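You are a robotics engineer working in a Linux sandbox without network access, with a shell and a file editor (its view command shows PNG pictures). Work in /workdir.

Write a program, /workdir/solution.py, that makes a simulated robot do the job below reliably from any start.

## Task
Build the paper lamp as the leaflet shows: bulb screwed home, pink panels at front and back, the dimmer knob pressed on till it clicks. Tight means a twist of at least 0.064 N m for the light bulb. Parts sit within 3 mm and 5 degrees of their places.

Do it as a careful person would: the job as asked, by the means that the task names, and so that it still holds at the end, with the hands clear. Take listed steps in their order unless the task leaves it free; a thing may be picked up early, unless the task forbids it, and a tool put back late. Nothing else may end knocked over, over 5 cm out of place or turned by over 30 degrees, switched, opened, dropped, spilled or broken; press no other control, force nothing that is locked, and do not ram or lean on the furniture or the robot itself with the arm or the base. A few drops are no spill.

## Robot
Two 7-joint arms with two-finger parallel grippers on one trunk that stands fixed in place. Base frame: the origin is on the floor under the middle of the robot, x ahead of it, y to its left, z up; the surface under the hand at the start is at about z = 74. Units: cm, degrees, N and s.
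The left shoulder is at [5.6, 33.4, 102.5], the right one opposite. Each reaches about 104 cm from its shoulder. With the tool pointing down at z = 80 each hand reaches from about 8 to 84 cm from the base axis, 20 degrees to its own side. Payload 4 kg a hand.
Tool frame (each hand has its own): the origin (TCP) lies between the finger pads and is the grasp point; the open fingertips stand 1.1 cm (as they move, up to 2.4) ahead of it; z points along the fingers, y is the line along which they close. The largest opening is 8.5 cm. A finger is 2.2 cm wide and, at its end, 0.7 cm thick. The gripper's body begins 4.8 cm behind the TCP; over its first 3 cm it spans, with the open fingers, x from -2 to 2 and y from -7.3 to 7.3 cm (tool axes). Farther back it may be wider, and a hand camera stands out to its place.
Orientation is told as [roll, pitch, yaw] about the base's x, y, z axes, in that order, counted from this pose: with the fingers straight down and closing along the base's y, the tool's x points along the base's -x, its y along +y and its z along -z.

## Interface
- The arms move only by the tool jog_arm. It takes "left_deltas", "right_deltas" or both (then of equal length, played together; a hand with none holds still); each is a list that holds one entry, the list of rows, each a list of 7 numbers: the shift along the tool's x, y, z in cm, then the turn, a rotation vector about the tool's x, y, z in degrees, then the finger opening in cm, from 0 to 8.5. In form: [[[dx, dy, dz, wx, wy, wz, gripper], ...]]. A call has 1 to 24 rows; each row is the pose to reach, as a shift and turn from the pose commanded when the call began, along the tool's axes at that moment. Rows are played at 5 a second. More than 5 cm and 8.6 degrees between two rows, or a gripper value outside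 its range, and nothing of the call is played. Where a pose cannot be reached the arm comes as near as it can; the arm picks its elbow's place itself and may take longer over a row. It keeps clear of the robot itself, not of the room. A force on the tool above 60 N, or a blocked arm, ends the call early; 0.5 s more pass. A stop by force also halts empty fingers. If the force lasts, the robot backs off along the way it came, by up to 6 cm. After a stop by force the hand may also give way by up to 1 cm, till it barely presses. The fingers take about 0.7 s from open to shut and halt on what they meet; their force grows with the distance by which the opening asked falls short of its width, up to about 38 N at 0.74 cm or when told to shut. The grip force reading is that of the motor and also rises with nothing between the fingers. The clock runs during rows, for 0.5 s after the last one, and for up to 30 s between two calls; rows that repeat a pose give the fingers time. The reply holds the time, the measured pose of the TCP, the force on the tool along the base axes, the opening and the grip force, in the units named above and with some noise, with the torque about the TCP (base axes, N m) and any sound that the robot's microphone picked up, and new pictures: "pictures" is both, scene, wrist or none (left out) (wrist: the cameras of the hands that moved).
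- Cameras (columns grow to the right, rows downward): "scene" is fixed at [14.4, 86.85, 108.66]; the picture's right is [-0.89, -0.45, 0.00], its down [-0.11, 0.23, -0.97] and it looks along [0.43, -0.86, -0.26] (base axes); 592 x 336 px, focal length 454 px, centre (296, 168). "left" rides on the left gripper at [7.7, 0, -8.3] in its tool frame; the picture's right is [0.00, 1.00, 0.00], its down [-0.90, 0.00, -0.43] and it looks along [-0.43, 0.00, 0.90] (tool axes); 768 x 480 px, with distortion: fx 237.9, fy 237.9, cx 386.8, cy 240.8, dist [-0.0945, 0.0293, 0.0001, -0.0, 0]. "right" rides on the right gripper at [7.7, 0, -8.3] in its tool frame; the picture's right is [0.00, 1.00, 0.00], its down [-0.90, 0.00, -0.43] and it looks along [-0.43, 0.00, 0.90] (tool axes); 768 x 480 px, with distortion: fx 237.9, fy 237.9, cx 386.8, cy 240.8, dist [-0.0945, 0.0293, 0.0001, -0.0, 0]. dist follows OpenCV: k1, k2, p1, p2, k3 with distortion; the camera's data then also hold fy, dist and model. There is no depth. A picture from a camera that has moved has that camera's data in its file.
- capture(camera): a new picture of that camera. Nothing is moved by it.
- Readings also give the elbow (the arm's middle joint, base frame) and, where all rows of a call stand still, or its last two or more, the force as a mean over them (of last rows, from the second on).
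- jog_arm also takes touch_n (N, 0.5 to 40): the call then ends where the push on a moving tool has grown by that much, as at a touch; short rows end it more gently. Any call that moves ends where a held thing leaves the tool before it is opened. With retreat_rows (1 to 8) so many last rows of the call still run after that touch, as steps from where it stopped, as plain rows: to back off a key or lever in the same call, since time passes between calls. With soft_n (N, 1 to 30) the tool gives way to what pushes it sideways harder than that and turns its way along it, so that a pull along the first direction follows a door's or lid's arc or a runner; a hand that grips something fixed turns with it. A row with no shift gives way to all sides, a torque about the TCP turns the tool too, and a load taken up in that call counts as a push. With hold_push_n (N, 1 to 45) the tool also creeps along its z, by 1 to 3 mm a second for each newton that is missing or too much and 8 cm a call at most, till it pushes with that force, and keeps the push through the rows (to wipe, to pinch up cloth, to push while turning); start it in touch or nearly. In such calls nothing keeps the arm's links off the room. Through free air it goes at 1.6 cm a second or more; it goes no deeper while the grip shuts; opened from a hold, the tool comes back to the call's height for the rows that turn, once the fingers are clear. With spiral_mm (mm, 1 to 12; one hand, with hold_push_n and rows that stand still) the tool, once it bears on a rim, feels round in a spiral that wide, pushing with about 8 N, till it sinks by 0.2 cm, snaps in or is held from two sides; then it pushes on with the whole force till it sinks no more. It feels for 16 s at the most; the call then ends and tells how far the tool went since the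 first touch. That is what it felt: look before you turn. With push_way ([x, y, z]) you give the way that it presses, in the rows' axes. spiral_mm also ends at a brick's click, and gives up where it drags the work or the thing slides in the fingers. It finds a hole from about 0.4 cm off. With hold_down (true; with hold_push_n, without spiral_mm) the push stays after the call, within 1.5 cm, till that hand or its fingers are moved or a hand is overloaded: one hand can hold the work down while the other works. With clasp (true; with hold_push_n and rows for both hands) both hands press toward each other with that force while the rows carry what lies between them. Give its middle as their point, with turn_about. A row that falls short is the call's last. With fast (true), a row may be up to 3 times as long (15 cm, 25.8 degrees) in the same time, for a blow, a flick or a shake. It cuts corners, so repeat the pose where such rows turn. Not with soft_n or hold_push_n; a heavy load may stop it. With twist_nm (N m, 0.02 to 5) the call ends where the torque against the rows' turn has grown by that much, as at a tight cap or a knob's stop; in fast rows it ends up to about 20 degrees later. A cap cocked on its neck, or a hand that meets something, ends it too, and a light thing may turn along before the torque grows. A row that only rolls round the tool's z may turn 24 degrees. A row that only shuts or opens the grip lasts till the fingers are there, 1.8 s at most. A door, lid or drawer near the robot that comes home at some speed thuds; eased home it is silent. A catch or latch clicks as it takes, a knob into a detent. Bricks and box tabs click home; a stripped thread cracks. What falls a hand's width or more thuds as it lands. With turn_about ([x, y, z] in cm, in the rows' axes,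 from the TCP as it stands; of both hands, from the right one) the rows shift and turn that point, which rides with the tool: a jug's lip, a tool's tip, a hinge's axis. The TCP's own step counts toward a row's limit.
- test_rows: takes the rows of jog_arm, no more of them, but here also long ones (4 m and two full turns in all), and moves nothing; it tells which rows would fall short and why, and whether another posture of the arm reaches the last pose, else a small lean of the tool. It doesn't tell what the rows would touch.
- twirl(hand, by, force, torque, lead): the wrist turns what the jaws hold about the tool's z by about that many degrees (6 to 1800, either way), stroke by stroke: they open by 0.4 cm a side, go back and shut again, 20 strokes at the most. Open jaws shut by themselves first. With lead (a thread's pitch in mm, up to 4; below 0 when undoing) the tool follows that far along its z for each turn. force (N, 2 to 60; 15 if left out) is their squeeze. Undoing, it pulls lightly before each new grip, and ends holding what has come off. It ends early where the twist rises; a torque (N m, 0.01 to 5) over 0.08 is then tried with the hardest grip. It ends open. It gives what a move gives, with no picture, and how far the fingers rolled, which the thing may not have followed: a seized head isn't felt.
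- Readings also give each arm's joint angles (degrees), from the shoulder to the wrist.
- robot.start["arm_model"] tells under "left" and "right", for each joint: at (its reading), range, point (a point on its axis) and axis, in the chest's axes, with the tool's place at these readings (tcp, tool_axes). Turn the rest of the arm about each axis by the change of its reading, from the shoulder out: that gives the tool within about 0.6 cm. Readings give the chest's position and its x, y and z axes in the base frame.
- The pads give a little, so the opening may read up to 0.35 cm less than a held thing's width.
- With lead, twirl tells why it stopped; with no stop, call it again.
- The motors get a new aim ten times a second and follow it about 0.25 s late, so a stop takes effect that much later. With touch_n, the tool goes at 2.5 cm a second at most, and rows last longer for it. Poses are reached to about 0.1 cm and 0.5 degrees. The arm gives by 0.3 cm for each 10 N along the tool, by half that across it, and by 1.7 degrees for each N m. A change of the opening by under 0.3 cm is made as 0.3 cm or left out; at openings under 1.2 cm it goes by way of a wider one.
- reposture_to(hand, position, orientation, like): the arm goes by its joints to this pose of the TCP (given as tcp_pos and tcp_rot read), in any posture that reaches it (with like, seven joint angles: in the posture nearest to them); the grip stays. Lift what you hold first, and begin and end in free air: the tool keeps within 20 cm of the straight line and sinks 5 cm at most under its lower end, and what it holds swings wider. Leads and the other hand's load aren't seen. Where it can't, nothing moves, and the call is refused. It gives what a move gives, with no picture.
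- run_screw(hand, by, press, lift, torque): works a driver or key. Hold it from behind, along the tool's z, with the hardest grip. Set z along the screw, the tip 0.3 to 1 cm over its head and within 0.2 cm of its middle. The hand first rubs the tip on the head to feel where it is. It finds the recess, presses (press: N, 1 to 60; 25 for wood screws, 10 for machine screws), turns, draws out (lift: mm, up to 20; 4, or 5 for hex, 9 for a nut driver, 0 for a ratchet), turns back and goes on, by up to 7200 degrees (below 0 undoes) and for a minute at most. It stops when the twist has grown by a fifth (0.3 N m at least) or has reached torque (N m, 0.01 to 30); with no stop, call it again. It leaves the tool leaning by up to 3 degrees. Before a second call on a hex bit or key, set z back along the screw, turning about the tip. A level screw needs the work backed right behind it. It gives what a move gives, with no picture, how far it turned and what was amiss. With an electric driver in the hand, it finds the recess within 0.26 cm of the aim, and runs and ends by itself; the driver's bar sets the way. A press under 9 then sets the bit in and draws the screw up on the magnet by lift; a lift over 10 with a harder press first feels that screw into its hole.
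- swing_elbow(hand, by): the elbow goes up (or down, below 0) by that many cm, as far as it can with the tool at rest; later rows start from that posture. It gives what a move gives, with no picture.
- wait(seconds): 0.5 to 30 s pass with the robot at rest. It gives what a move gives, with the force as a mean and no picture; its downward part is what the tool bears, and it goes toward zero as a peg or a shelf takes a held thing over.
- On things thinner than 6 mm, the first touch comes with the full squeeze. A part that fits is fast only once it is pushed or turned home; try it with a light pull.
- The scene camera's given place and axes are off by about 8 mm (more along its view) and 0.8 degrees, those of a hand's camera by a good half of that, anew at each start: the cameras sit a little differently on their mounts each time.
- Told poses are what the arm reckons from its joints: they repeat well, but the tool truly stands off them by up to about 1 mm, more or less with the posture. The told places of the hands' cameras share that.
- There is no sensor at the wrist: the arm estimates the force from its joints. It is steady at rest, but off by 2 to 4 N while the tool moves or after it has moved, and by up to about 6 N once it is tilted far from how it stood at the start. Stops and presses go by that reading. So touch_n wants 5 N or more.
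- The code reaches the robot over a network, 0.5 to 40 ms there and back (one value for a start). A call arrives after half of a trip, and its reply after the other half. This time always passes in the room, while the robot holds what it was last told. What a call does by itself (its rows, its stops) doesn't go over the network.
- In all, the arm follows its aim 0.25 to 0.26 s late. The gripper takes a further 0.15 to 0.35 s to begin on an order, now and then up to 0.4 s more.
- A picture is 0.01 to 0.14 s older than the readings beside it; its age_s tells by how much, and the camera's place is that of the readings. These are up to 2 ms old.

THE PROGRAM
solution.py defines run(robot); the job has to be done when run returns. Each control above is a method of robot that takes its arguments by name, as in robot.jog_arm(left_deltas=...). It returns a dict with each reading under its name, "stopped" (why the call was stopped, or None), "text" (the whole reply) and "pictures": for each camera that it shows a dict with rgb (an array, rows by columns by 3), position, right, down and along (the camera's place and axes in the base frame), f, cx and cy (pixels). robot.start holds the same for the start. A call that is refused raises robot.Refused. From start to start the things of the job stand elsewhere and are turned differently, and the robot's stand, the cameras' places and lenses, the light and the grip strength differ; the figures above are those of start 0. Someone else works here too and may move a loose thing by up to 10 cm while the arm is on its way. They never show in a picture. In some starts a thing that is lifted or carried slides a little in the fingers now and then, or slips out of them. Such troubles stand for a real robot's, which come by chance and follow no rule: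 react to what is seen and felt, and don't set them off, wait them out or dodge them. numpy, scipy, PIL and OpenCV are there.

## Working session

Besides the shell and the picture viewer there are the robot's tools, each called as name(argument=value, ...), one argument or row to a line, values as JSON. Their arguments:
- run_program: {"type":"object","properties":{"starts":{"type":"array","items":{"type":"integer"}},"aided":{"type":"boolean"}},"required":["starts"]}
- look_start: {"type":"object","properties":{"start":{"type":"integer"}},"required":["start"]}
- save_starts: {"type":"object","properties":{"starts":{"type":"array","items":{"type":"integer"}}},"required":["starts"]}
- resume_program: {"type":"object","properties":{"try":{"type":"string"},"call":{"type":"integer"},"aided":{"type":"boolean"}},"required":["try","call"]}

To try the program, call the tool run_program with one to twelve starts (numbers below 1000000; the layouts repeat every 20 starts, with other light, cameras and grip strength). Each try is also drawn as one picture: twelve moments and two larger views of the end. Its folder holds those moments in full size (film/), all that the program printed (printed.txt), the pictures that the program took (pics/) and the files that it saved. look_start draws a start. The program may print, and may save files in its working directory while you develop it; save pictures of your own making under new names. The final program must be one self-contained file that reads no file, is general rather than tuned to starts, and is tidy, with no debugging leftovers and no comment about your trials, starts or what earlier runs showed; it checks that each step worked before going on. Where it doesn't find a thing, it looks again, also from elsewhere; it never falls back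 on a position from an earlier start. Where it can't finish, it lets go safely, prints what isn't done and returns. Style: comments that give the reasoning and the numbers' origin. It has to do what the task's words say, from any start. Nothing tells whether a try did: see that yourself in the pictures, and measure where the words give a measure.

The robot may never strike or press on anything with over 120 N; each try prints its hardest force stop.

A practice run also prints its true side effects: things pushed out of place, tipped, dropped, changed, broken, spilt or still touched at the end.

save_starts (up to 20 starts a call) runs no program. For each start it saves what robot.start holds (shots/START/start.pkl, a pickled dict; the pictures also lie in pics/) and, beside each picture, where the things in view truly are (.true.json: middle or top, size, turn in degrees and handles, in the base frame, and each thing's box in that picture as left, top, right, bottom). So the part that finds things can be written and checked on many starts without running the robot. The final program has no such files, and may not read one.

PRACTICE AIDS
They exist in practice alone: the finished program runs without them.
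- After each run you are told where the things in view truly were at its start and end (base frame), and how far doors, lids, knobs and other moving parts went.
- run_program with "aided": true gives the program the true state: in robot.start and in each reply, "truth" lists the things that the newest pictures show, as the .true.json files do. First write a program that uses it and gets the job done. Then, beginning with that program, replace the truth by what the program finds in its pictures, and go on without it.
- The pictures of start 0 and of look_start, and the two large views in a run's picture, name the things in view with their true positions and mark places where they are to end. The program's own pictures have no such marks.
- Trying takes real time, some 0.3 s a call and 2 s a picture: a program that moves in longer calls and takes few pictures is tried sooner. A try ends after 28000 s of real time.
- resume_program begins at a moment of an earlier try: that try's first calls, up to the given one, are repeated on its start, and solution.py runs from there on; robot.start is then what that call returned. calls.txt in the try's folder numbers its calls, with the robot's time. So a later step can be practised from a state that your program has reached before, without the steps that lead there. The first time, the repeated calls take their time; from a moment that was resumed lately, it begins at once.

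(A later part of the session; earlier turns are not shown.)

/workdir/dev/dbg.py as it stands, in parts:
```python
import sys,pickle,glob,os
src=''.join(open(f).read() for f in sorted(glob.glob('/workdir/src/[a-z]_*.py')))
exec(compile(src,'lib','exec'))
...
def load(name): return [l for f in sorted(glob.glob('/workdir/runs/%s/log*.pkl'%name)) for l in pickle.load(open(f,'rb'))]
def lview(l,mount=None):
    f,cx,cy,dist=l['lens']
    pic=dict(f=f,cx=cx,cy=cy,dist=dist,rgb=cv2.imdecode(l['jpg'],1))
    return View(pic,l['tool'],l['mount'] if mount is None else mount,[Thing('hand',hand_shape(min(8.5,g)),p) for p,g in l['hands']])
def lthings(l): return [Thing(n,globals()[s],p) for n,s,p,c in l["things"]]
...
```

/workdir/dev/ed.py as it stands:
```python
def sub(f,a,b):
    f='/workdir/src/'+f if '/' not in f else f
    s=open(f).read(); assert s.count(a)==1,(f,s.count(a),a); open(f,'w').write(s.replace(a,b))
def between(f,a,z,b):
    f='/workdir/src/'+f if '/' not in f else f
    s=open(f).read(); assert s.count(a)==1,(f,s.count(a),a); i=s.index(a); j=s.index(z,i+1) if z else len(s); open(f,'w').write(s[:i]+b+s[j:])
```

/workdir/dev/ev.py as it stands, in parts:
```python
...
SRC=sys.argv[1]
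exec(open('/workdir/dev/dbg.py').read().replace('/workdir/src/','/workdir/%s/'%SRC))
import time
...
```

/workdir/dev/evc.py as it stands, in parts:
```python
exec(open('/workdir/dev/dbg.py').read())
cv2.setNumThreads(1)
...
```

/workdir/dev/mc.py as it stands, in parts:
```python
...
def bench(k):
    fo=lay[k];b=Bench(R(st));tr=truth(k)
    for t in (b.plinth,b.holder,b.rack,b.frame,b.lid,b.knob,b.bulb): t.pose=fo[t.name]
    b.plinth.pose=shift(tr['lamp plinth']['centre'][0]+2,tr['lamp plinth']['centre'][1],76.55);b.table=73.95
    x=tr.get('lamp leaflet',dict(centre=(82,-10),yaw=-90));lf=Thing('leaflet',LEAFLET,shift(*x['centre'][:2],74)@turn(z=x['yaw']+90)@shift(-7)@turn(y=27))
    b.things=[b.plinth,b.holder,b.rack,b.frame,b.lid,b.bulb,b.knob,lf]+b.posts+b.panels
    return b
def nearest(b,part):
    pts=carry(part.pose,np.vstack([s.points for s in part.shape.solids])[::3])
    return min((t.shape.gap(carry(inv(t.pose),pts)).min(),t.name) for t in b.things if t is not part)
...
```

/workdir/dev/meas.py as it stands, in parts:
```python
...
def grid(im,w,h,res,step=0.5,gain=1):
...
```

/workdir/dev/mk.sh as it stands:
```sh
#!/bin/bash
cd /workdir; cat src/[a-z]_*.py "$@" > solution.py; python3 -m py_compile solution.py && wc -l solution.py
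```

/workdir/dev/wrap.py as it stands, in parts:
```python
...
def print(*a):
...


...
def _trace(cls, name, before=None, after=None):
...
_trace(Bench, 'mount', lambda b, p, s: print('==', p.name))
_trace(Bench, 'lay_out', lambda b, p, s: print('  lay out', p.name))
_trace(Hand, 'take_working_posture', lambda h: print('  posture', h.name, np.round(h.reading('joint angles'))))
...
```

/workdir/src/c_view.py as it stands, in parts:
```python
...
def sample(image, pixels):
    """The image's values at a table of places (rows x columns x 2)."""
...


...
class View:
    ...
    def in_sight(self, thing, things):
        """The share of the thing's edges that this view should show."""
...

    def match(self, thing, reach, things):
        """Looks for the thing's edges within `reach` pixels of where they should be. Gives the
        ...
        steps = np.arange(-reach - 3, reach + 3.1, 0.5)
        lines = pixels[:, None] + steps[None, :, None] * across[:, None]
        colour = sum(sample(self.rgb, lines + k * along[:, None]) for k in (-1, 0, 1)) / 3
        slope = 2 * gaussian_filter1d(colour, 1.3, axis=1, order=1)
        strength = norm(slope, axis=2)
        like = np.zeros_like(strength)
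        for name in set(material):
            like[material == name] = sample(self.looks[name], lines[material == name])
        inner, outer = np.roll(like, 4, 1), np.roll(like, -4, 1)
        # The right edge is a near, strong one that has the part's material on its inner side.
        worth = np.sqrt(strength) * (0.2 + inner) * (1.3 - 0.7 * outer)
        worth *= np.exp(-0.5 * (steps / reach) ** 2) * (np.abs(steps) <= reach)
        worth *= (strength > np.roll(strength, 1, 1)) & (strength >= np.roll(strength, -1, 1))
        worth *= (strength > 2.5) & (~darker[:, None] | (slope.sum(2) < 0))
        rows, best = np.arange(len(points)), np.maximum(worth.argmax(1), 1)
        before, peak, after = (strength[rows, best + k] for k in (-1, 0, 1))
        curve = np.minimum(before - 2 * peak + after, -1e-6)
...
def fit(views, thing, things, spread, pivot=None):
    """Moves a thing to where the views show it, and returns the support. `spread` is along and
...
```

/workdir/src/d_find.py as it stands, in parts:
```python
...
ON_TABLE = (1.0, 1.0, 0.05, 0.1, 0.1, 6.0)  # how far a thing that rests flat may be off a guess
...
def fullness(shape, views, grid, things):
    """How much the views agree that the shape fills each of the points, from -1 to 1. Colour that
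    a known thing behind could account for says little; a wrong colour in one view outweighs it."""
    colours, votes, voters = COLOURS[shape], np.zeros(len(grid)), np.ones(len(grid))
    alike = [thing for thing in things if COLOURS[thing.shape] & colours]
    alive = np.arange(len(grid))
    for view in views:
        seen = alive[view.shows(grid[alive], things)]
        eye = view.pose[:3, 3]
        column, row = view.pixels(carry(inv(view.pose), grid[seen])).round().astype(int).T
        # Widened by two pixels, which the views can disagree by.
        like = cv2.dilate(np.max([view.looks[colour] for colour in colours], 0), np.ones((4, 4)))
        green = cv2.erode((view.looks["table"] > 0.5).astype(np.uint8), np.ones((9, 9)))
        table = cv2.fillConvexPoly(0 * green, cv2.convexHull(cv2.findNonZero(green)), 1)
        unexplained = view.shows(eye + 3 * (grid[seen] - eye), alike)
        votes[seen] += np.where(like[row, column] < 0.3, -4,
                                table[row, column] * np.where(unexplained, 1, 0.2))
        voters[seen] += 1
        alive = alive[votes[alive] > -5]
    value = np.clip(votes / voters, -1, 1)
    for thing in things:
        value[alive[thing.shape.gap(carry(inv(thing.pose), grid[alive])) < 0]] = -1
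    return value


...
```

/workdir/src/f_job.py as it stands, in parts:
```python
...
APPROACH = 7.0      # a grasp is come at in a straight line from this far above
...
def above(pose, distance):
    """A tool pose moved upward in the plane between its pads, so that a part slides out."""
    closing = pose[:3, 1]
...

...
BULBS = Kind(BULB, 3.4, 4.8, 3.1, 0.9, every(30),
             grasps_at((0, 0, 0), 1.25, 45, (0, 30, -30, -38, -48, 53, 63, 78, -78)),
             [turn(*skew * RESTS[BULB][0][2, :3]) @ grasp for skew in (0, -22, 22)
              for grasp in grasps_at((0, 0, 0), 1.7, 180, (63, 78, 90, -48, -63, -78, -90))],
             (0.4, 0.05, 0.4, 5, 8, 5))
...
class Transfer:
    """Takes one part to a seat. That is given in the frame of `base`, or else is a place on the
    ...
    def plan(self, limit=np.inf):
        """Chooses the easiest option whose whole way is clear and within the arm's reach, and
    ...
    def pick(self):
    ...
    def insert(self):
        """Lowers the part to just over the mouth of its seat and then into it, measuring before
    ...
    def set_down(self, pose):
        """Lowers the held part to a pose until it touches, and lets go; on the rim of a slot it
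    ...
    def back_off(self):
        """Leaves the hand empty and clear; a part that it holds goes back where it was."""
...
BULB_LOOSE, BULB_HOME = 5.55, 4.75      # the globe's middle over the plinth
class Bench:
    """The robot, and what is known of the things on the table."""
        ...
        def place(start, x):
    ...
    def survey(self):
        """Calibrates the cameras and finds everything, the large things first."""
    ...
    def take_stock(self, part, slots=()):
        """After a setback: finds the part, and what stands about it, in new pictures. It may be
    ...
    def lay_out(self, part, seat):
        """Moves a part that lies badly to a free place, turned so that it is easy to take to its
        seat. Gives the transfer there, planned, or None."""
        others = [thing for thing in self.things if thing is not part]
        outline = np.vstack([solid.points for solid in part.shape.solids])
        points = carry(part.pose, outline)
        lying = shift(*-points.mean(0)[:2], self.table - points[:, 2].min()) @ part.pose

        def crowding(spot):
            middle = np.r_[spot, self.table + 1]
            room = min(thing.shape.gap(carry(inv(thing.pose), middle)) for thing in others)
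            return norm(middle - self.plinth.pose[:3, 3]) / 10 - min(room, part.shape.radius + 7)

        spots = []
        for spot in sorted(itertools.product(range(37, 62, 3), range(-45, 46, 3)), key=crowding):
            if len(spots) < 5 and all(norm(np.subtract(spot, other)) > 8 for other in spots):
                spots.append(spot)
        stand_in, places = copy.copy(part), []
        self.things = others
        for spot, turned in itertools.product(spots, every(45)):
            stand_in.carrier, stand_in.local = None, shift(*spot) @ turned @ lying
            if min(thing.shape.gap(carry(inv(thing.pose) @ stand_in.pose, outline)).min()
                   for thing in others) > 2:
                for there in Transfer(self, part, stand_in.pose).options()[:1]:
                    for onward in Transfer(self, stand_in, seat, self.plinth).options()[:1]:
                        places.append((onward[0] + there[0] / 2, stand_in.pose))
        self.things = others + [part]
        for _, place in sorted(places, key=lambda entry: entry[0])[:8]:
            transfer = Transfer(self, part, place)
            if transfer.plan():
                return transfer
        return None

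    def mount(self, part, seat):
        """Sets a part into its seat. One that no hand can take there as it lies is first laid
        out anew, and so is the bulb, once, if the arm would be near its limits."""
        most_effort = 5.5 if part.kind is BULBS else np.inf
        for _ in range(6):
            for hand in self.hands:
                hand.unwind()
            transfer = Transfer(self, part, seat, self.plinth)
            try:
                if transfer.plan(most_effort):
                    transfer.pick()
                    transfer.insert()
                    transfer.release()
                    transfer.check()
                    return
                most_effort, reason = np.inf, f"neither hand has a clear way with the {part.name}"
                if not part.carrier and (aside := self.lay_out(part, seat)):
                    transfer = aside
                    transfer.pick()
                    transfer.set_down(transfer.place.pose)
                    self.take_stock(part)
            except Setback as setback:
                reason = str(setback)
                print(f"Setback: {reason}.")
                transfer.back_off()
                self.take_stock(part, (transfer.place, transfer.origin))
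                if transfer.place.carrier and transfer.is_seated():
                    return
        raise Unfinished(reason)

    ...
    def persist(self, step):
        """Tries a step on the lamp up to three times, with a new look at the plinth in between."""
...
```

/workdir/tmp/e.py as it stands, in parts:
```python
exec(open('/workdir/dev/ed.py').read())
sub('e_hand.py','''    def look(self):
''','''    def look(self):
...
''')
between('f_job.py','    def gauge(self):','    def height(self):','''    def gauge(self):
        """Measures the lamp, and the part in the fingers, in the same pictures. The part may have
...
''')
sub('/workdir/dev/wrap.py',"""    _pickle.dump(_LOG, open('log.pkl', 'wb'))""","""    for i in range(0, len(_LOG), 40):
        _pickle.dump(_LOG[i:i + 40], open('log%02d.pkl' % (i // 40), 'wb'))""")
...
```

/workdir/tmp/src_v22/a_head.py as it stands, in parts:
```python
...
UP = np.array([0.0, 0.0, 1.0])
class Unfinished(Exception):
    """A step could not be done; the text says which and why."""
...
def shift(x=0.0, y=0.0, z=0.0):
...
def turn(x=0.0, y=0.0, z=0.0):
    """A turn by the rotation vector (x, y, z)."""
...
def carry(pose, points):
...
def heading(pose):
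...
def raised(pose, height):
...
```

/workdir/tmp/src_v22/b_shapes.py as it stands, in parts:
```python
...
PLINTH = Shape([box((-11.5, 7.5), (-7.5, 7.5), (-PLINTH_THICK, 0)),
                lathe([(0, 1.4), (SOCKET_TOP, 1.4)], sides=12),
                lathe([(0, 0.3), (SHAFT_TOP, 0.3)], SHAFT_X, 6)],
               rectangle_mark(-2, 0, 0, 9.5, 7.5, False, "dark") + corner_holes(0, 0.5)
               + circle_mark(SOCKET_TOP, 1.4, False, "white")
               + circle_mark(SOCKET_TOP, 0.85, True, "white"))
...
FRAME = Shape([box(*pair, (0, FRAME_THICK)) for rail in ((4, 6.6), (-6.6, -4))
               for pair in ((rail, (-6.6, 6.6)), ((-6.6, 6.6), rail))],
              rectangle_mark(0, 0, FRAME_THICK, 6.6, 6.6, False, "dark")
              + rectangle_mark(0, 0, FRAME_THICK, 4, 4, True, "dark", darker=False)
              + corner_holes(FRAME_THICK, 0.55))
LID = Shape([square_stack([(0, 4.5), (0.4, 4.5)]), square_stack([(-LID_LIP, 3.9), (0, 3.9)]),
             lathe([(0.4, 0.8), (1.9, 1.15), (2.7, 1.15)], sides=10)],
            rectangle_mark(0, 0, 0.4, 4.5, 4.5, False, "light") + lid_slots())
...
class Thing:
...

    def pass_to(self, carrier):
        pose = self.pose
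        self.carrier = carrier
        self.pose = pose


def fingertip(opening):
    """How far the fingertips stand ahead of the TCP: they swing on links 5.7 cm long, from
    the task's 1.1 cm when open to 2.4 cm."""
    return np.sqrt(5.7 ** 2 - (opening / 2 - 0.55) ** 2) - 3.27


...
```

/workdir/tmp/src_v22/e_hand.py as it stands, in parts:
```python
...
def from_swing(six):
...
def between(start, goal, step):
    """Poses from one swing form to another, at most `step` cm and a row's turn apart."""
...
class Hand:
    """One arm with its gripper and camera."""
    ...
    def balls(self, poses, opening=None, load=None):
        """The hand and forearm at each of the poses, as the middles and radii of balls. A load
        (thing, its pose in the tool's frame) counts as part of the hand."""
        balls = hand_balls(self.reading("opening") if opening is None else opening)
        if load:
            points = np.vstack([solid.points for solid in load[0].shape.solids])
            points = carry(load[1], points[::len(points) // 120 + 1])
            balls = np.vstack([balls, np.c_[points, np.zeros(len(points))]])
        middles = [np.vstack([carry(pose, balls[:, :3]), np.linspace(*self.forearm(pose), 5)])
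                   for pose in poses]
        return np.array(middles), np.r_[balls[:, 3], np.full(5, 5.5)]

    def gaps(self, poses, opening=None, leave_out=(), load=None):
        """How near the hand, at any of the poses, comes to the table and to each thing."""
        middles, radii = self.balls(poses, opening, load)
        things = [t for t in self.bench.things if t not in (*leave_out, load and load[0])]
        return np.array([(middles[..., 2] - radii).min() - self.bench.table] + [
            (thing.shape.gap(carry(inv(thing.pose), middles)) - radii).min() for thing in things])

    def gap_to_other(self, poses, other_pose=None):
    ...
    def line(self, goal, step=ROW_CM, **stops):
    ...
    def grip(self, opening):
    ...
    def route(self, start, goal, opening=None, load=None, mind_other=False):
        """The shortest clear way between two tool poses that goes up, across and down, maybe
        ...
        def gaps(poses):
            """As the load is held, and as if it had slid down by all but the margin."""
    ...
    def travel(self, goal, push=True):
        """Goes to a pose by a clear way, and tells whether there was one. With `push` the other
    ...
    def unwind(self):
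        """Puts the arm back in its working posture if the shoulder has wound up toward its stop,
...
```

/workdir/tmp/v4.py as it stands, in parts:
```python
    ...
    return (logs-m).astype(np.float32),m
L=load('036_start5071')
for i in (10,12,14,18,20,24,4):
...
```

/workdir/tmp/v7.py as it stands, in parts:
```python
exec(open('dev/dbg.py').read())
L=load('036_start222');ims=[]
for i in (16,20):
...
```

View /workdir/tmp/a.png

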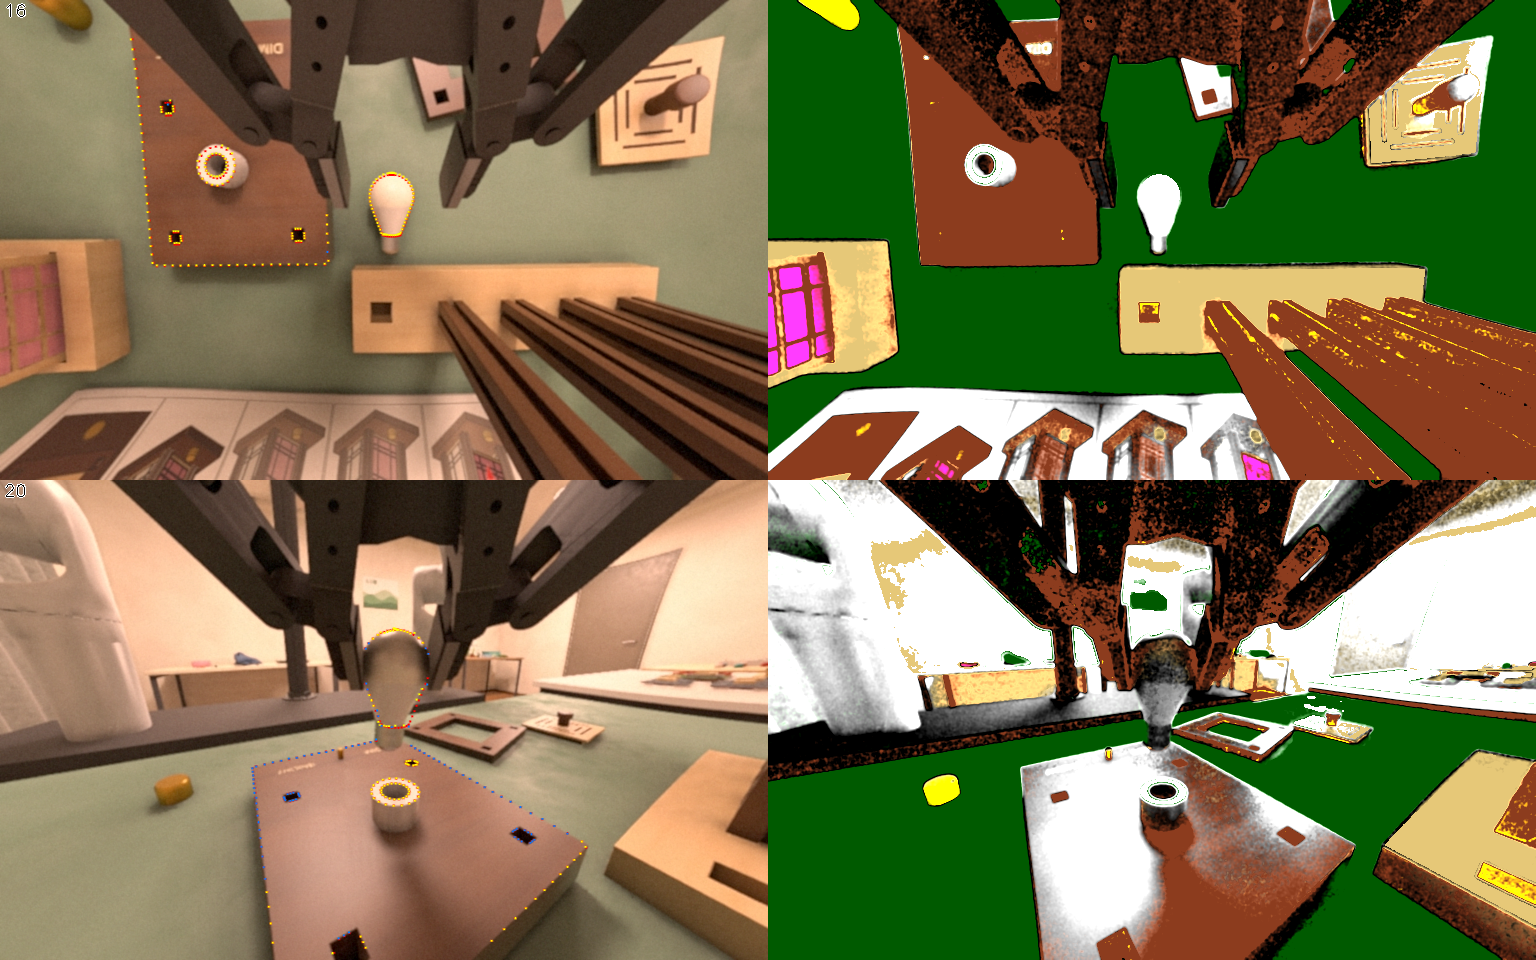

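```bash
cd /workdir && python - <<'E'
import sys;sys.path.insert(0,'/workdir/dev')
from ed import *
sub('c_view.py','''        inner, outer = np.roll(like, 4, 1)''','''        if thing.shape in (PLINTH, FRAME, LID):     # glare can bleach their flat tops
            like = np.maximum(like, 0.35 * sample(self.looks["white"], lines))
        inner, outer = np.roll(like, 4, 1)''')
E
cat > dev/evg.py <<'E'
import sys
SRC=sys.argv[1]
exec(open('/workdir/dev/dbg.py').read().replace('/workdir/src/','/workdir/%s/'%SRC))
cv2.setNumThreads(1)
rng=np.random.default_rng(0);R={}
for n in ('036_start222','036_start5071','036_start5121','036_start5079','036_start5142','037_start5071','037_start5015','037_start5110','027_start234','026_start216'):
    L=load(n)
    for l in L[14::3]+L[20:21]:
        v=lview(l);T=lthings(l)
        for t in T:
            if t.shape in (PLINTH,FRAME,LID) and v.in_sight(t,T)>.4 and norm((v.pose-t.pose)[:3,3])<35:
                p=t.pose;sp=(.5,.5,.1,.2,.2,1) if t.shape is PLINTH else ON_TABLE
                a=fit([v],t,T,sp);t.pose=shift(*rng.uniform(3,8)*turn(z=rng.uniform(0,360))[:2,0])@p
                b=fit([v],t,T,sp);t.pose=p
                R.setdefault(t.name,[]).append((a,b))
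for k,r in R.items():
    r=np.array(r);print(SRC,k,len(r),'true',np.percentile(r[:,0],[0,1,3,10,50]),'false',np.percentile(r[:,1],[50,90,97,99,100]))
E
(python dev/evg.py tmp/src_v22 > tmp/g1.txt &); python dev/evg.py src; sleep 5; cat tmp/g1.txt; sed -n 1,100p src/b_shapes.py
```

```text
src plinth 154 true [0.75 0.79 0.81 0.84 0.93] false [0.05 0.24 0.32 0.38 0.45]
src lid 32 true [0.82 0.82 0.83 0.9  0.98] false [0.07 0.22 0.28 0.31 0.32]
src top frame 90 true [0.68 0.69 0.73 0.79 0.93] false [0.04 0.21 0.27 0.33 0.39]
tmp/src_v22 plinth 154 true [0.23 0.25 0.36 0.52 0.76] false [0.04 0.19 0.28 0.35 0.37]
tmp/src_v22 lid 32 true [0.06 0.07 0.08 0.67 0.93] false [0.06 0.22 0.25 0.26 0.27]
tmp/src_v22 top frame 90 true [0.   0.   0.02 0.3  0.63] false [0.03 0.15 0.22 0.27 0.28]
# --------------------------------------------------------------------------------- shapes

class Solid:
    """A convex body: its planes for casting rays, and samples along its edges."""

    def __init__(self, corners, spacing=0.5):
        hull = ConvexHull(corners)
        self.corners = hull.points[hull.vertices]
        self.low, self.high = hull.min_bound, hull.max_bound
        self.planes = np.unique(hull.equations.round(6), axis=0)
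        face, slot = np.divmod(np.arange(3 * len(hull.simplices)), 3)
        other = hull.neighbors[face, slot]
        one, two = hull.equations[face, :3], hull.equations[other, :3]
        real = (face < other) & ((one * two).sum(1) < 0.9999)
        start = hull.points[hull.simplices[face, (slot + 1) % 3]][real]
        run = hull.points[hull.simplices[face, (slot + 2) % 3]][real] - start
        count = np.maximum(1, np.round(norm(run, axis=1) / spacing)).astype(int)
        edge = np.repeat(np.arange(len(count)), count)
        share = (np.arange(len(edge)) - (np.cumsum(count) - count)[edge] + 0.5) / count[edge]
        self.points = start[edge] + run[edge] * share[:, None]
        self.tangents = unit(run)[edge]
        self.normals = one[real][edge], two[real][edge]

    def blocks(self, eye, points, reach=1.0):
        """Which rays from the eye meet the body within `reach` times the way to the points."""
        rate = (points - eye) @ self.planes[:, :3].T
        with np.errstate(divide="ignore", invalid="ignore"):
            when = -(self.planes[:, :3] @ eye + self.planes[:, 3]) / rate
        enter = np.where(rate < 0, when, 0.0).max(1, initial=0.0)
        return enter < np.where(rate >= 0, when, reach).min(1, initial=reach)

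    def gap(self, points):
        """The points' distance from the body's bounding box; below zero inside it."""
        beyond = np.maximum(self.low - points, points - self.high)
        return norm(np.maximum(beyond, 0), axis=-1) + np.minimum(beyond.max(-1), 0)


def box(xs, ys, zs):
    return Solid(list(itertools.product(xs, ys, zs)))


def square_stack(profile):
    """A body of square section; the profile lists (height, half width)."""
    return Solid([(a * h, b * h, z) for z, h in profile for a in (-1, 1) for b in (-1, 1)])


def lathe(profile, x=0.0, sides=28):
    """A body of revolution; the profile lists (height, radius)."""
    angles = np.arange(sides) * 2 * np.pi / sides
    return Solid([(x + r * np.cos(a), r * np.sin(a), z) for z, r in profile for a in angles], 0.3)


def line_mark(start, end, out, facing, darker=True, material="dark", spacing=0.5, margin=0.2):
    """Samples of an edge that shows within a face. `out` points from the material across the
    edge, where it may be known to get darker. Ends are left out, since blur rounds corners."""
    start, end = np.array(start, float), np.array(end, float)
    length = norm(end - start)
    places = np.linspace(margin, length - margin, max(2, int(length / spacing))) / length
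    return [(start + (end - start) * t, unit(end - start), out, facing, darker, material)
            for t in places]


def rectangle_mark(x, y, z, half_x, half_y, hole, material, darker=True, shortest=0.0):
    """The rim of a hole or dark patch in a level face, or else the outline of that face."""
    marks = []
    for a, b in ((1, 0), (0, 1), (-1, 0), (0, -1)):
        middle = np.array([x + a * half_x, y + b * half_y, z])
        half = np.array([b * half_x, a * half_y, 0.0])
        if norm(half) > shortest:
            out = np.array([a, b, 0.0]) * (-1 if hole else 1)
            marks += line_mark(middle - half, middle + half, out, UP, hole and darker, material,
                               0.3 if norm(half) < 1 else 0.7, 0.3)
    return marks


def circle_mark(z, radius, hole, material, darker=True):
    angles = np.arange(20) * np.pi / 10
    spokes = np.c_[np.cos(angles), np.sin(angles), 0 * angles]
    return [(radius * s + z * UP, np.cross(UP, s), -s if hole else s, UP, darker, material)
            for s in spokes]


class Shape:
    """What a thing looks like: solids and marks on their faces. The first solids are matched
    by their outline too, as many as `outlined` names materials for."""

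    def __init__(self, solids, marks=(), outlined=()):
        self.solids, self.outlined = solids, outlined
        self.marks = [np.array(column) for column in zip(*marks)]
        self.corners = np.vstack([solid.corners for solid in solids])
        self.middle = (self.corners.min(0) + self.corners.max(0)) / 2
        self.radius = norm(self.corners - self.middle, axis=1).max()

    def blocks(self, eye, points, reach=1.0):
        return np.any([solid.blocks(eye, points, reach) for solid in self.solids], axis=0)

    def gap(self, points):
        return np.min([solid.gap(points) for solid in self.solids], axis=0)

    def edges(self, eye):
```

```bash
cd /workdir && rm -rf tmp/src_g && cp -r src tmp/src_g && sed -i 's/if thing.shape in (PLINTH, FRAME, LID):  /if True:  /' tmp/src_g/c_view.py && sed -e 's/t.shape in (PLINTH,FRAME,LID)/t.shape in (HOLDER,RACK,KNOB,POST,PANEL,BULB)/' -e 's/R.setdefault(t.name,/R.setdefault(t.name.replace("pink ","").replace("white ",""),/' -e 's/L\[14::3\]/L[14::4]/' dev/evg.py > tmp/evg2.py; (python tmp/evg2.py src > tmp/g1.txt &); python tmp/evg2.py tmp/src_g | sort; sleep 8; sort tmp/g1.txt
python - <<'E'
import glob,re,numpy as np
R={}
for f in glob.glob('/workdir/runs/0[23][67]*/debug.txt'):
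    p=None
    for l in open(f):
        if l.startswith('=='): p=l.split()[-1]
        m=re.match(r'\s+(near|check|gauge) (\d\.\d\d)',l)
        if m: R.setdefault((m[1],p),[]).append(float(m[2]))
for k in sorted(R): print(k,len(R[k]),np.sort(R[k])[:8],np.median(R[k]))
E
```

```text
tmp/src_g bulb 182 true [0.   0.   0.   0.51 0.88] false [0.   0.22 0.33 0.45 0.82]
tmp/src_g knob 114 true [0.34 0.51 0.57 0.61 0.82] false [0.   0.12 0.4  0.52 0.55]
tmp/src_g panel 126 true [0.15 0.21 0.33 0.43 0.78] false [0.12 0.47 0.68 0.73 0.89]
tmp/src_g panel rack 42 true [0.71 0.71 0.72 0.78 0.95] false [0.09 0.59 0.67 0.67 0.67]
tmp/src_g post 250 true [0.43 0.49 0.56 0.61 0.77] false [0.09 0.36 0.64 0.92 1.  ]
tmp/src_g post holder 39 true [0.73 0.75 0.79 0.84 0.89] false [0.07 0.56 0.6  0.64 0.66]
src bulb 182 true [0.   0.   0.   0.51 0.88] false [0.   0.22 0.33 0.45 0.82]
src knob 114 true [0.26 0.26 0.3  0.42 0.79] false [0.   0.   0.   0.02 0.15]
src panel 126 true [0.03 0.18 0.31 0.41 0.77] false [0.08 0.37 0.64 0.72 0.84]
src panel rack 42 true [0.71 0.71 0.71 0.74 0.93] false [0.08 0.59 0.67 0.67 0.67]
src post 250 true [0.36 0.47 0.54 0.61 0.75] false [0.06 0.36 0.64 0.92 1.  ]
src post holder 39 true [0.73 0.75 0.79 0.84 0.89] false [0.06 0.56 0.64 0.66 0.66]
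('check', 'bulb') 47 [0.4  0.8  0.84 0.85 0.86 0.86 0.88 0.88] 0.93
('check', 'frame') 49 [0.04 0.06 0.61 0.61 0.64 0.64 0.65 0.66] 0.69
('check', 'knob') 47 [0.54 0.56 0.58 0.6  0.63 0.63 0.64 0.65] 0.72
('check', 'lid') 48 [0.26 0.55 0.83 0.94 0.94 0.95 0.95 0.96] 0.97
('check', 'panel') 177 [0.55 0.58 0.62 0.63 0.66 0.68 0.69 0.7 ] 0.97
('check', 'post') 181 [0.58 0.59 0.61 0.61 0.62 0.65 0.66 0.68] 0.8
('gauge', 'bulb') 88 [0.76 0.78 0.78 0.79 0.79 0.79 0.8  0.8 ] 0.86
('gauge', 'frame') 88 [0.56 0.57 0.57 0.58 0.58 0.58 0.59 0.59] 0.66
('gauge', 'knob') 88 [0.36 0.38 0.4  0.42 0.43 0.44 0.44 0.44] 0.615
('gauge', 'lid') 88 [0.67 0.68 0.68 0.72 0.72 0.72 0.73 0.73] 0.875
('gauge', 'panel') 547 [0.75 0.76 0.76 0.79 0.79 0.79 0.8  0.8 ] 0.91
('gauge', 'post') 358 [0.56 0.57 0.6  0.61 0.65 0.65 0.66 0.67] 0.8
('near', 'bulb') 132 [0.43 0.5  0.5  0.5  0.54 0.54 0.54 0.55] 0.96
('near', 'frame') 97 [0.43 0.45 0.47 0.48 0.5  0.5  0.51 0.51] 0.61
('near', 'knob') 93 [0.7  0.79 0.81 0.82 0.82 0.84 0.84 0.87] 0.95
('near', 'lid') 92 [0.75 0.8  0.81 0.82 0.84 0.85 0.85 0.87] 0.99
('near', 'panel') 352 [0.59 0.62 0.64 0.64 0.65 0.66 0.66 0.66] 0.91
('near', 'post') 350 [0.6  0.64 0.65 0.65 0.67 0.68 0.68 0.69] 0.87
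```

```bash
cd /workdir && grep -n "solid.points" src/*.py && python - <<'E'
import sys;sys.path.insert(0,'/workdir/dev')
from ed import *
sub('b_shapes.py','''        self.middle = (self.corners''','''        self.outline = np.vstack([solid.points for solid in solids])
        self.middle = (self.corners''')
sub('b_shapes.py','''    def pass_to(self, carrier):''','''    def gap(self, points):
        return self.shape.gap(carry(inv(self.pose), points))

    def pass_to(self, carrier):''')
sub('e_hand.py','''            points = np.vstack([solid.points for solid in load[0].shape.solids])
            points = carry(load[1], points[::len(points) // 120 + 1])
''','''            outline = load[0].shape.outline
            points = carry(load[1], outline[::len(outline) // 120 + 1])
''')
sub('e_hand.py','''        return np.array([(middles[..., 2] - radii).min() - self.bench.table] + [
            (thing.shape.gap(carry(inv(thing.pose), middles)) - radii).min() for thing in things])
''','''        return np.array([(middles[..., 2] - radii).min() - self.bench.table]
                        + [(thing.gap(middles) - radii).min() for thing in things])
''')
sub('d_find.py','thing.shape.gap(carry(inv(thing.pose), grid[alive]))','thing.gap(grid[alive])')
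sub('f_job.py','''        outline = np.vstack([solid.points for solid in part.shape.solids])
        points = carry(part.pose, outline)
''','''        points = carry(part.pose, part.shape.outline)
''')
sub('f_job.py','thing.shape.gap(carry(inv(thing.pose), middle))','thing.gap(middle)')
sub('f_job.py','''            if min(thing.shape.gap(carry(inv(thing.pose) @ stand_in.pose, outline)).min()
                   for thing in others) > 2:
''','''            if room_about(carry(stand_in.pose, part.shape.outline), others) > 2:
''')
sub('f_job.py','''            room = min(thing.gap(middle) for thing in others)
            return norm(middle - self.plinth.pose[:3, 3]) / 10 - min(room, part.shape.radius + 7)
''','''            room = min(room_about(middle, others), part.shape.radius + 7)
            return norm(middle - self.plinth.pose[:3, 3]) / 10 - room
''')
sub('b_shapes.py','''def fingertip(opening):''','''def room_about(points, things):
    return min(thing.gap(points).min() for thing in things)


def fingertip(opening):''')
sub('f_job.py','''    def mount(self, part, seat):
        """Sets a part into its seat. One that no hand can take there as it lies is first laid
        out anew, and so is the bulb, once, if the arm would be near its limits."""
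''','''    def nudge(self, part):
        """Pushes a part that has come to lie against something into the open, and tells whether
        there was a way to. The shut fingertips reach over that thing and behind the part's top."""
        others = [thing for thing in self.things if thing is not part]
        points = carry(part.pose, part.shape.outline)
        top = points[points[:, 2] > points[:, 2].max() - 0.2].mean(0)
        if top[2] > self.table + 5:     # it stands, and would fall over
            return False
        options = []
        for angle in range(0, 360, 20):
            way = turn(z=angle)[:3, 0]
            room = room_about(points + 3 * way, others)
            for hand, back, depth, tilt, twist in itertools.product(
                    self.hands if room > 0.5 else (), (2.7, 3.3), (1.5, 0.9, 0.5), (0, 15, 30),
                    range(angle, angle + 360, 90)):
                tips = np.r_[top - back * way - depth * UP, tilt * np.cross(UP, way)[:2], twist]
                start = from_swing(tips) @ shift(z=-fingertip(0))
                path = [above(start, APPROACH), start, shift(*4 * way) @ start]
                gap = min(hand.gaps([start], 0).min(), hand.gaps(path, 0, [part]).min())
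                effort = max(map(hand.strain, path)) / 2 - room - depth - 2 * min(gap, 0.5)
                if gap > 0.1 and effort < np.inf:
                    options.append((effort, hand, path))
        for _, hand, (high, start, end) in sorted(options, key=lambda option: option[0])[:20]:
            hand.grip(0)
            if hand.travel(high):
                if hand.line(start, 0.4, touch_n=6):
                    hand.line(end, 0.12, touch_n=8)     # so slowly that a bulb does not roll on
                hand.line(raised(hand.pose, APPROACH), 1.0)
                return True
        return False

    def mount(self, part, seat):
        """Sets a part into its seat. One that no hand can take there as it lies is first laid
        out anew or nudged, and so is the bulb, once, if the arm would be near its limits."""
''')
between('f_job.py','''                most_effort, reason = np.inf, f"neither''','''            except Setback as setback:
                reason = str(setback)
                print(f"Setback: {reason}.")
                transfer.back_off()''','''                most_effort, reason = np.inf, f"neither hand has a clear way with the {part.name}"
                if not part.carrier and (aside := self.lay_out(part, seat)):
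                    transfer = aside
                    transfer.pick()
                    transfer.set_down(transfer.place.pose)
                    self.take_stock(part)
                elif not part.carrier and not transfer.plan() and self.nudge(part):
                    self.take_stock(part)
''')
sub('f_job.py','''        for _ in range(6):
            for hand in self.hands:
                hand.unwind()''','''        for _ in range(8):
            for hand in self.hands:
                hand.unwind()''')
E
cat > dev/mc2.py <<'E'
import sys;sys.argv=['x','src']
__name__='x'
exec(open('/workdir/dev/mc.py').read())
from collections import Counter
C=Counter();got=[]
Hand.grip=lambda s,o:None
Hand.travel=lambda s,g,push=True:s.route(s.swing,g,0) is not None
Hand.line=lambda s,g,*a,**k:got.append(g) or True
B={}
for k,pose in pickle.load(open('/workdir/tmp/bad.pkl','rb')):
    b=B.setdefault(k,None) or bench(k);B[k]=b;b.bulb.pose=pose;got.clear();t0=time.time()
    n=nearest(b,b.bulb)[1];ok=b.nudge(b.bulb);free=False
    if ok:
        b.bulb.pose=shift(*.75*(got[1]-got[0])[:3,3])@pose;t=Transfer(b,b.bulb,shift(z=BULB_LOOSE),b.plinth)
        free=any(t.effort(h,b.bulb.pose@g,APPROACH)<np.inf for g,_ in BULBS.grasps for h in b.hands)
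    C[n,ok,free]+=1
    if not ok: print(k,n,pose[:2,3].round(),round(heading(pose)))
print(sorted(C.items()),time.time()-t0)
E
time python dev/mc2.py
```

```text
src/b_shapes.py:105:            sight = unit(eye - solid.points)
src/b_shapes.py:107:            points, out = solid.points[rim], unit(one + two)[rim]
src/d_find.py:164:    edges = np.vstack([solid.points for solid in shape.solids[:len(shape.outlined) or None]])
src/e_hand.py:135:            points = np.vstack([solid.points for solid in load[0].shape.solids])
src/f_job.py:529:        outline = np.vstack([solid.points for solid in part.shape.solids])
3 leaflet [77. -5.] -62
3 leaflet [76. -8.] -99
3 leaflet [75.  4.] 140
5 post holder [67.  2.] 151
5 post holder [71.  8.] -95
5 post holder [73.  8.] 41
5 post holder [71.  6.] -100
6 leaflet [ 69. -19.] -96
11 post holder [74.  7.] -162
11 leaflet [82. -2.] -61
11 leaflet [82. -4.] -90
19 leaflet [72.  5.] 103
[(('leaflet', False, False), 7), (('leaflet', True, False), 3), (('leaflet', True, True), 3), (('plinth', True, False), 1), (('plinth', True, True), 37), (('post holder', False, False), 5), (('post holder', True, True), 46), (('top frame', True, True), 18)] 2.259868621826172
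real	4m18.117s
user	4m12.549s
sys	0m0.080s
```

```bash
cd /workdir && tail -45 dev/wrap.py; python - <<'E'
import sys;sys.path.insert(0,'/workdir/dev')
from ed import *
sub('/workdir/dev/wrap.py',"_trace(Bench, 'lay_out',","_trace(Bench, 'nudge', after=lambda r, m, b, p: print('  nudge', p.name, r))\n_trace(Bench, 'lay_out',")
E
cat > dev/roll.py <<'E'


# ---- experiment: push the bulb against a neighbour, then do the bulb step only
def _build(self):
    self.survey()
    part = self.bulb
    others = [t for t in self.things if t is not part]
    for attempt in range(3):
        t = Transfer(self, part, shift(z=BULB_LOOSE), self.plinth)
        if not any(t.effort(h, part.pose @ g, APPROACH) < np.inf for g, _ in BULBS.grasps for h in self.hands):
            break
        points = carry(part.pose, part.shape.outline)
        mid = carry(part.pose, (0, 0, -0.5))
        options = []
        for angle in heading(part.pose) + np.array([90, -90, 75, -75, 105, -105]):
            way = turn(z=angle)[:3, 0]
            d = next((d for d in np.arange(0, 14, 0.1) if room_about(points + d * way, others) < 0), None)
            for hand, twist, tilt in itertools.product(self.hands if d else (), (90, 270), (0, -15)):
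                start = from_swing(np.r_[mid - 3.2 * way - 1.0 * UP, tilt * np.cross(UP, way)[:2], angle + twist]) @ shift(z=-fingertip(0))
                path = [above(start, APPROACH), start, shift(*(d + 0.7) * way) @ start]
                if hand.gaps(path, 0, [part]).min() > 0.2 and max(map(hand.strain, path)) < np.inf:
                    options.append((d + max(map(hand.strain, path)) + 4 * (self.frame.gap(points + d * way).min() < 0), hand, path))
        for _, hand, (high, start, end) in sorted(options, key=lambda o: o[0]):
            hand.grip(0)
            if hand.travel(high):
                hand.line(start, 0.4, touch_n=6)
                hand.line(end, 0.3, touch_n=6)
                hand.line(raised(hand.pose, APPROACH), 1.0)
                print('PUSHED')
                break
        else:
            break
        self.take_stock(part)
    print('against', min((t.gap(carry(part.pose, part.shape.outline)).min().round(2), t.name) for t in others))
    self.mount(self.bulb, shift(z=BULB_LOOSE))
    self.persist(self.screw_bulb)
    yield 'bulb'
    raise Unfinished('experiment over')


Bench.build = _build
E
dev/mk.sh dev/wrap.py dev/roll.py
```

```text
_trace(Transfer, 'sink', lambda t: print('  peck', to_six(inv(t.place.pose) @ t.part.pose), t.hand.reading('force')), lambda r, m, t: print('    sunk', r, '%.2f' % t.height(), t.hand.reading('force')))
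_trace(Transfer, 'is_seated', lambda t: print('  check %.2f' % _S[0], to_six(inv(t.place.pose) @ t.part.pose)))
_trace(Transfer, 'set_down', lambda t, p: print('  set down', to_six(p)))


class _Proxy:
    def __init__(self, robot):
        self.r, self.start, self.Refused, self.n, self.truth = robot, robot.start, robot.Refused, 0, None

    def __getattr__(self, name):
        def call(**k):
            try:
                o = getattr(self.r, name)(**k)
            except self.r.Refused as e:
                print('   REFUSED', name, str(e)[:300])
                raise
            finally:
                self.n += 1
            if o.get('truth'):
                self.truth = o['truth']
            if name == 'test_rows':
                if any('fall short' in x for x in o):
                    print('   short:', o['text'][:260])
            elif name != 'capture':
                extra = [l[:160] for l in o['text'].split('\n') if not l.startswith(('left_', 'right_', 'chest', 'time_s', 'truth', 'stops so far')) and l.strip() and 'joints allow' not in l]
                if extra:
                    print('   [%d %.0fs %s]' % (self.n, o['time_s'], name), extra)
                    if 'left the tool' in o['text']:
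                        print('   AT', o['left_tcp_pos'], o['left_opening'], o['right_tcp_pos'], o['right_opening'])
            return o
        return call


def run(robot):
    t0, c0 = _time.time(), _time.process_time()
    proxy = _Proxy(robot)
    try:
        _run(proxy)
    except Exception:
        print(_tb.format_exc())
    print('calls', proxy.n, 'pictures', len(_LOG), 'real', round(_time.time() - t0), 'cpu', round(_time.process_time() - c0))
    open('debug.txt', 'w').write('\n'.join(_OUT) + '\n')
    _print('\n'.join(l[:200] for l in [l for l in _OUT if l.startswith('Setback')] + _OUT[-2:]))
    for i in range(0, len(_LOG), 40):
        _pickle.dump(_LOG[i:i + 40], open('log%02d.pkl' % (i // 40), 'wb'))
2007 solution.py
```

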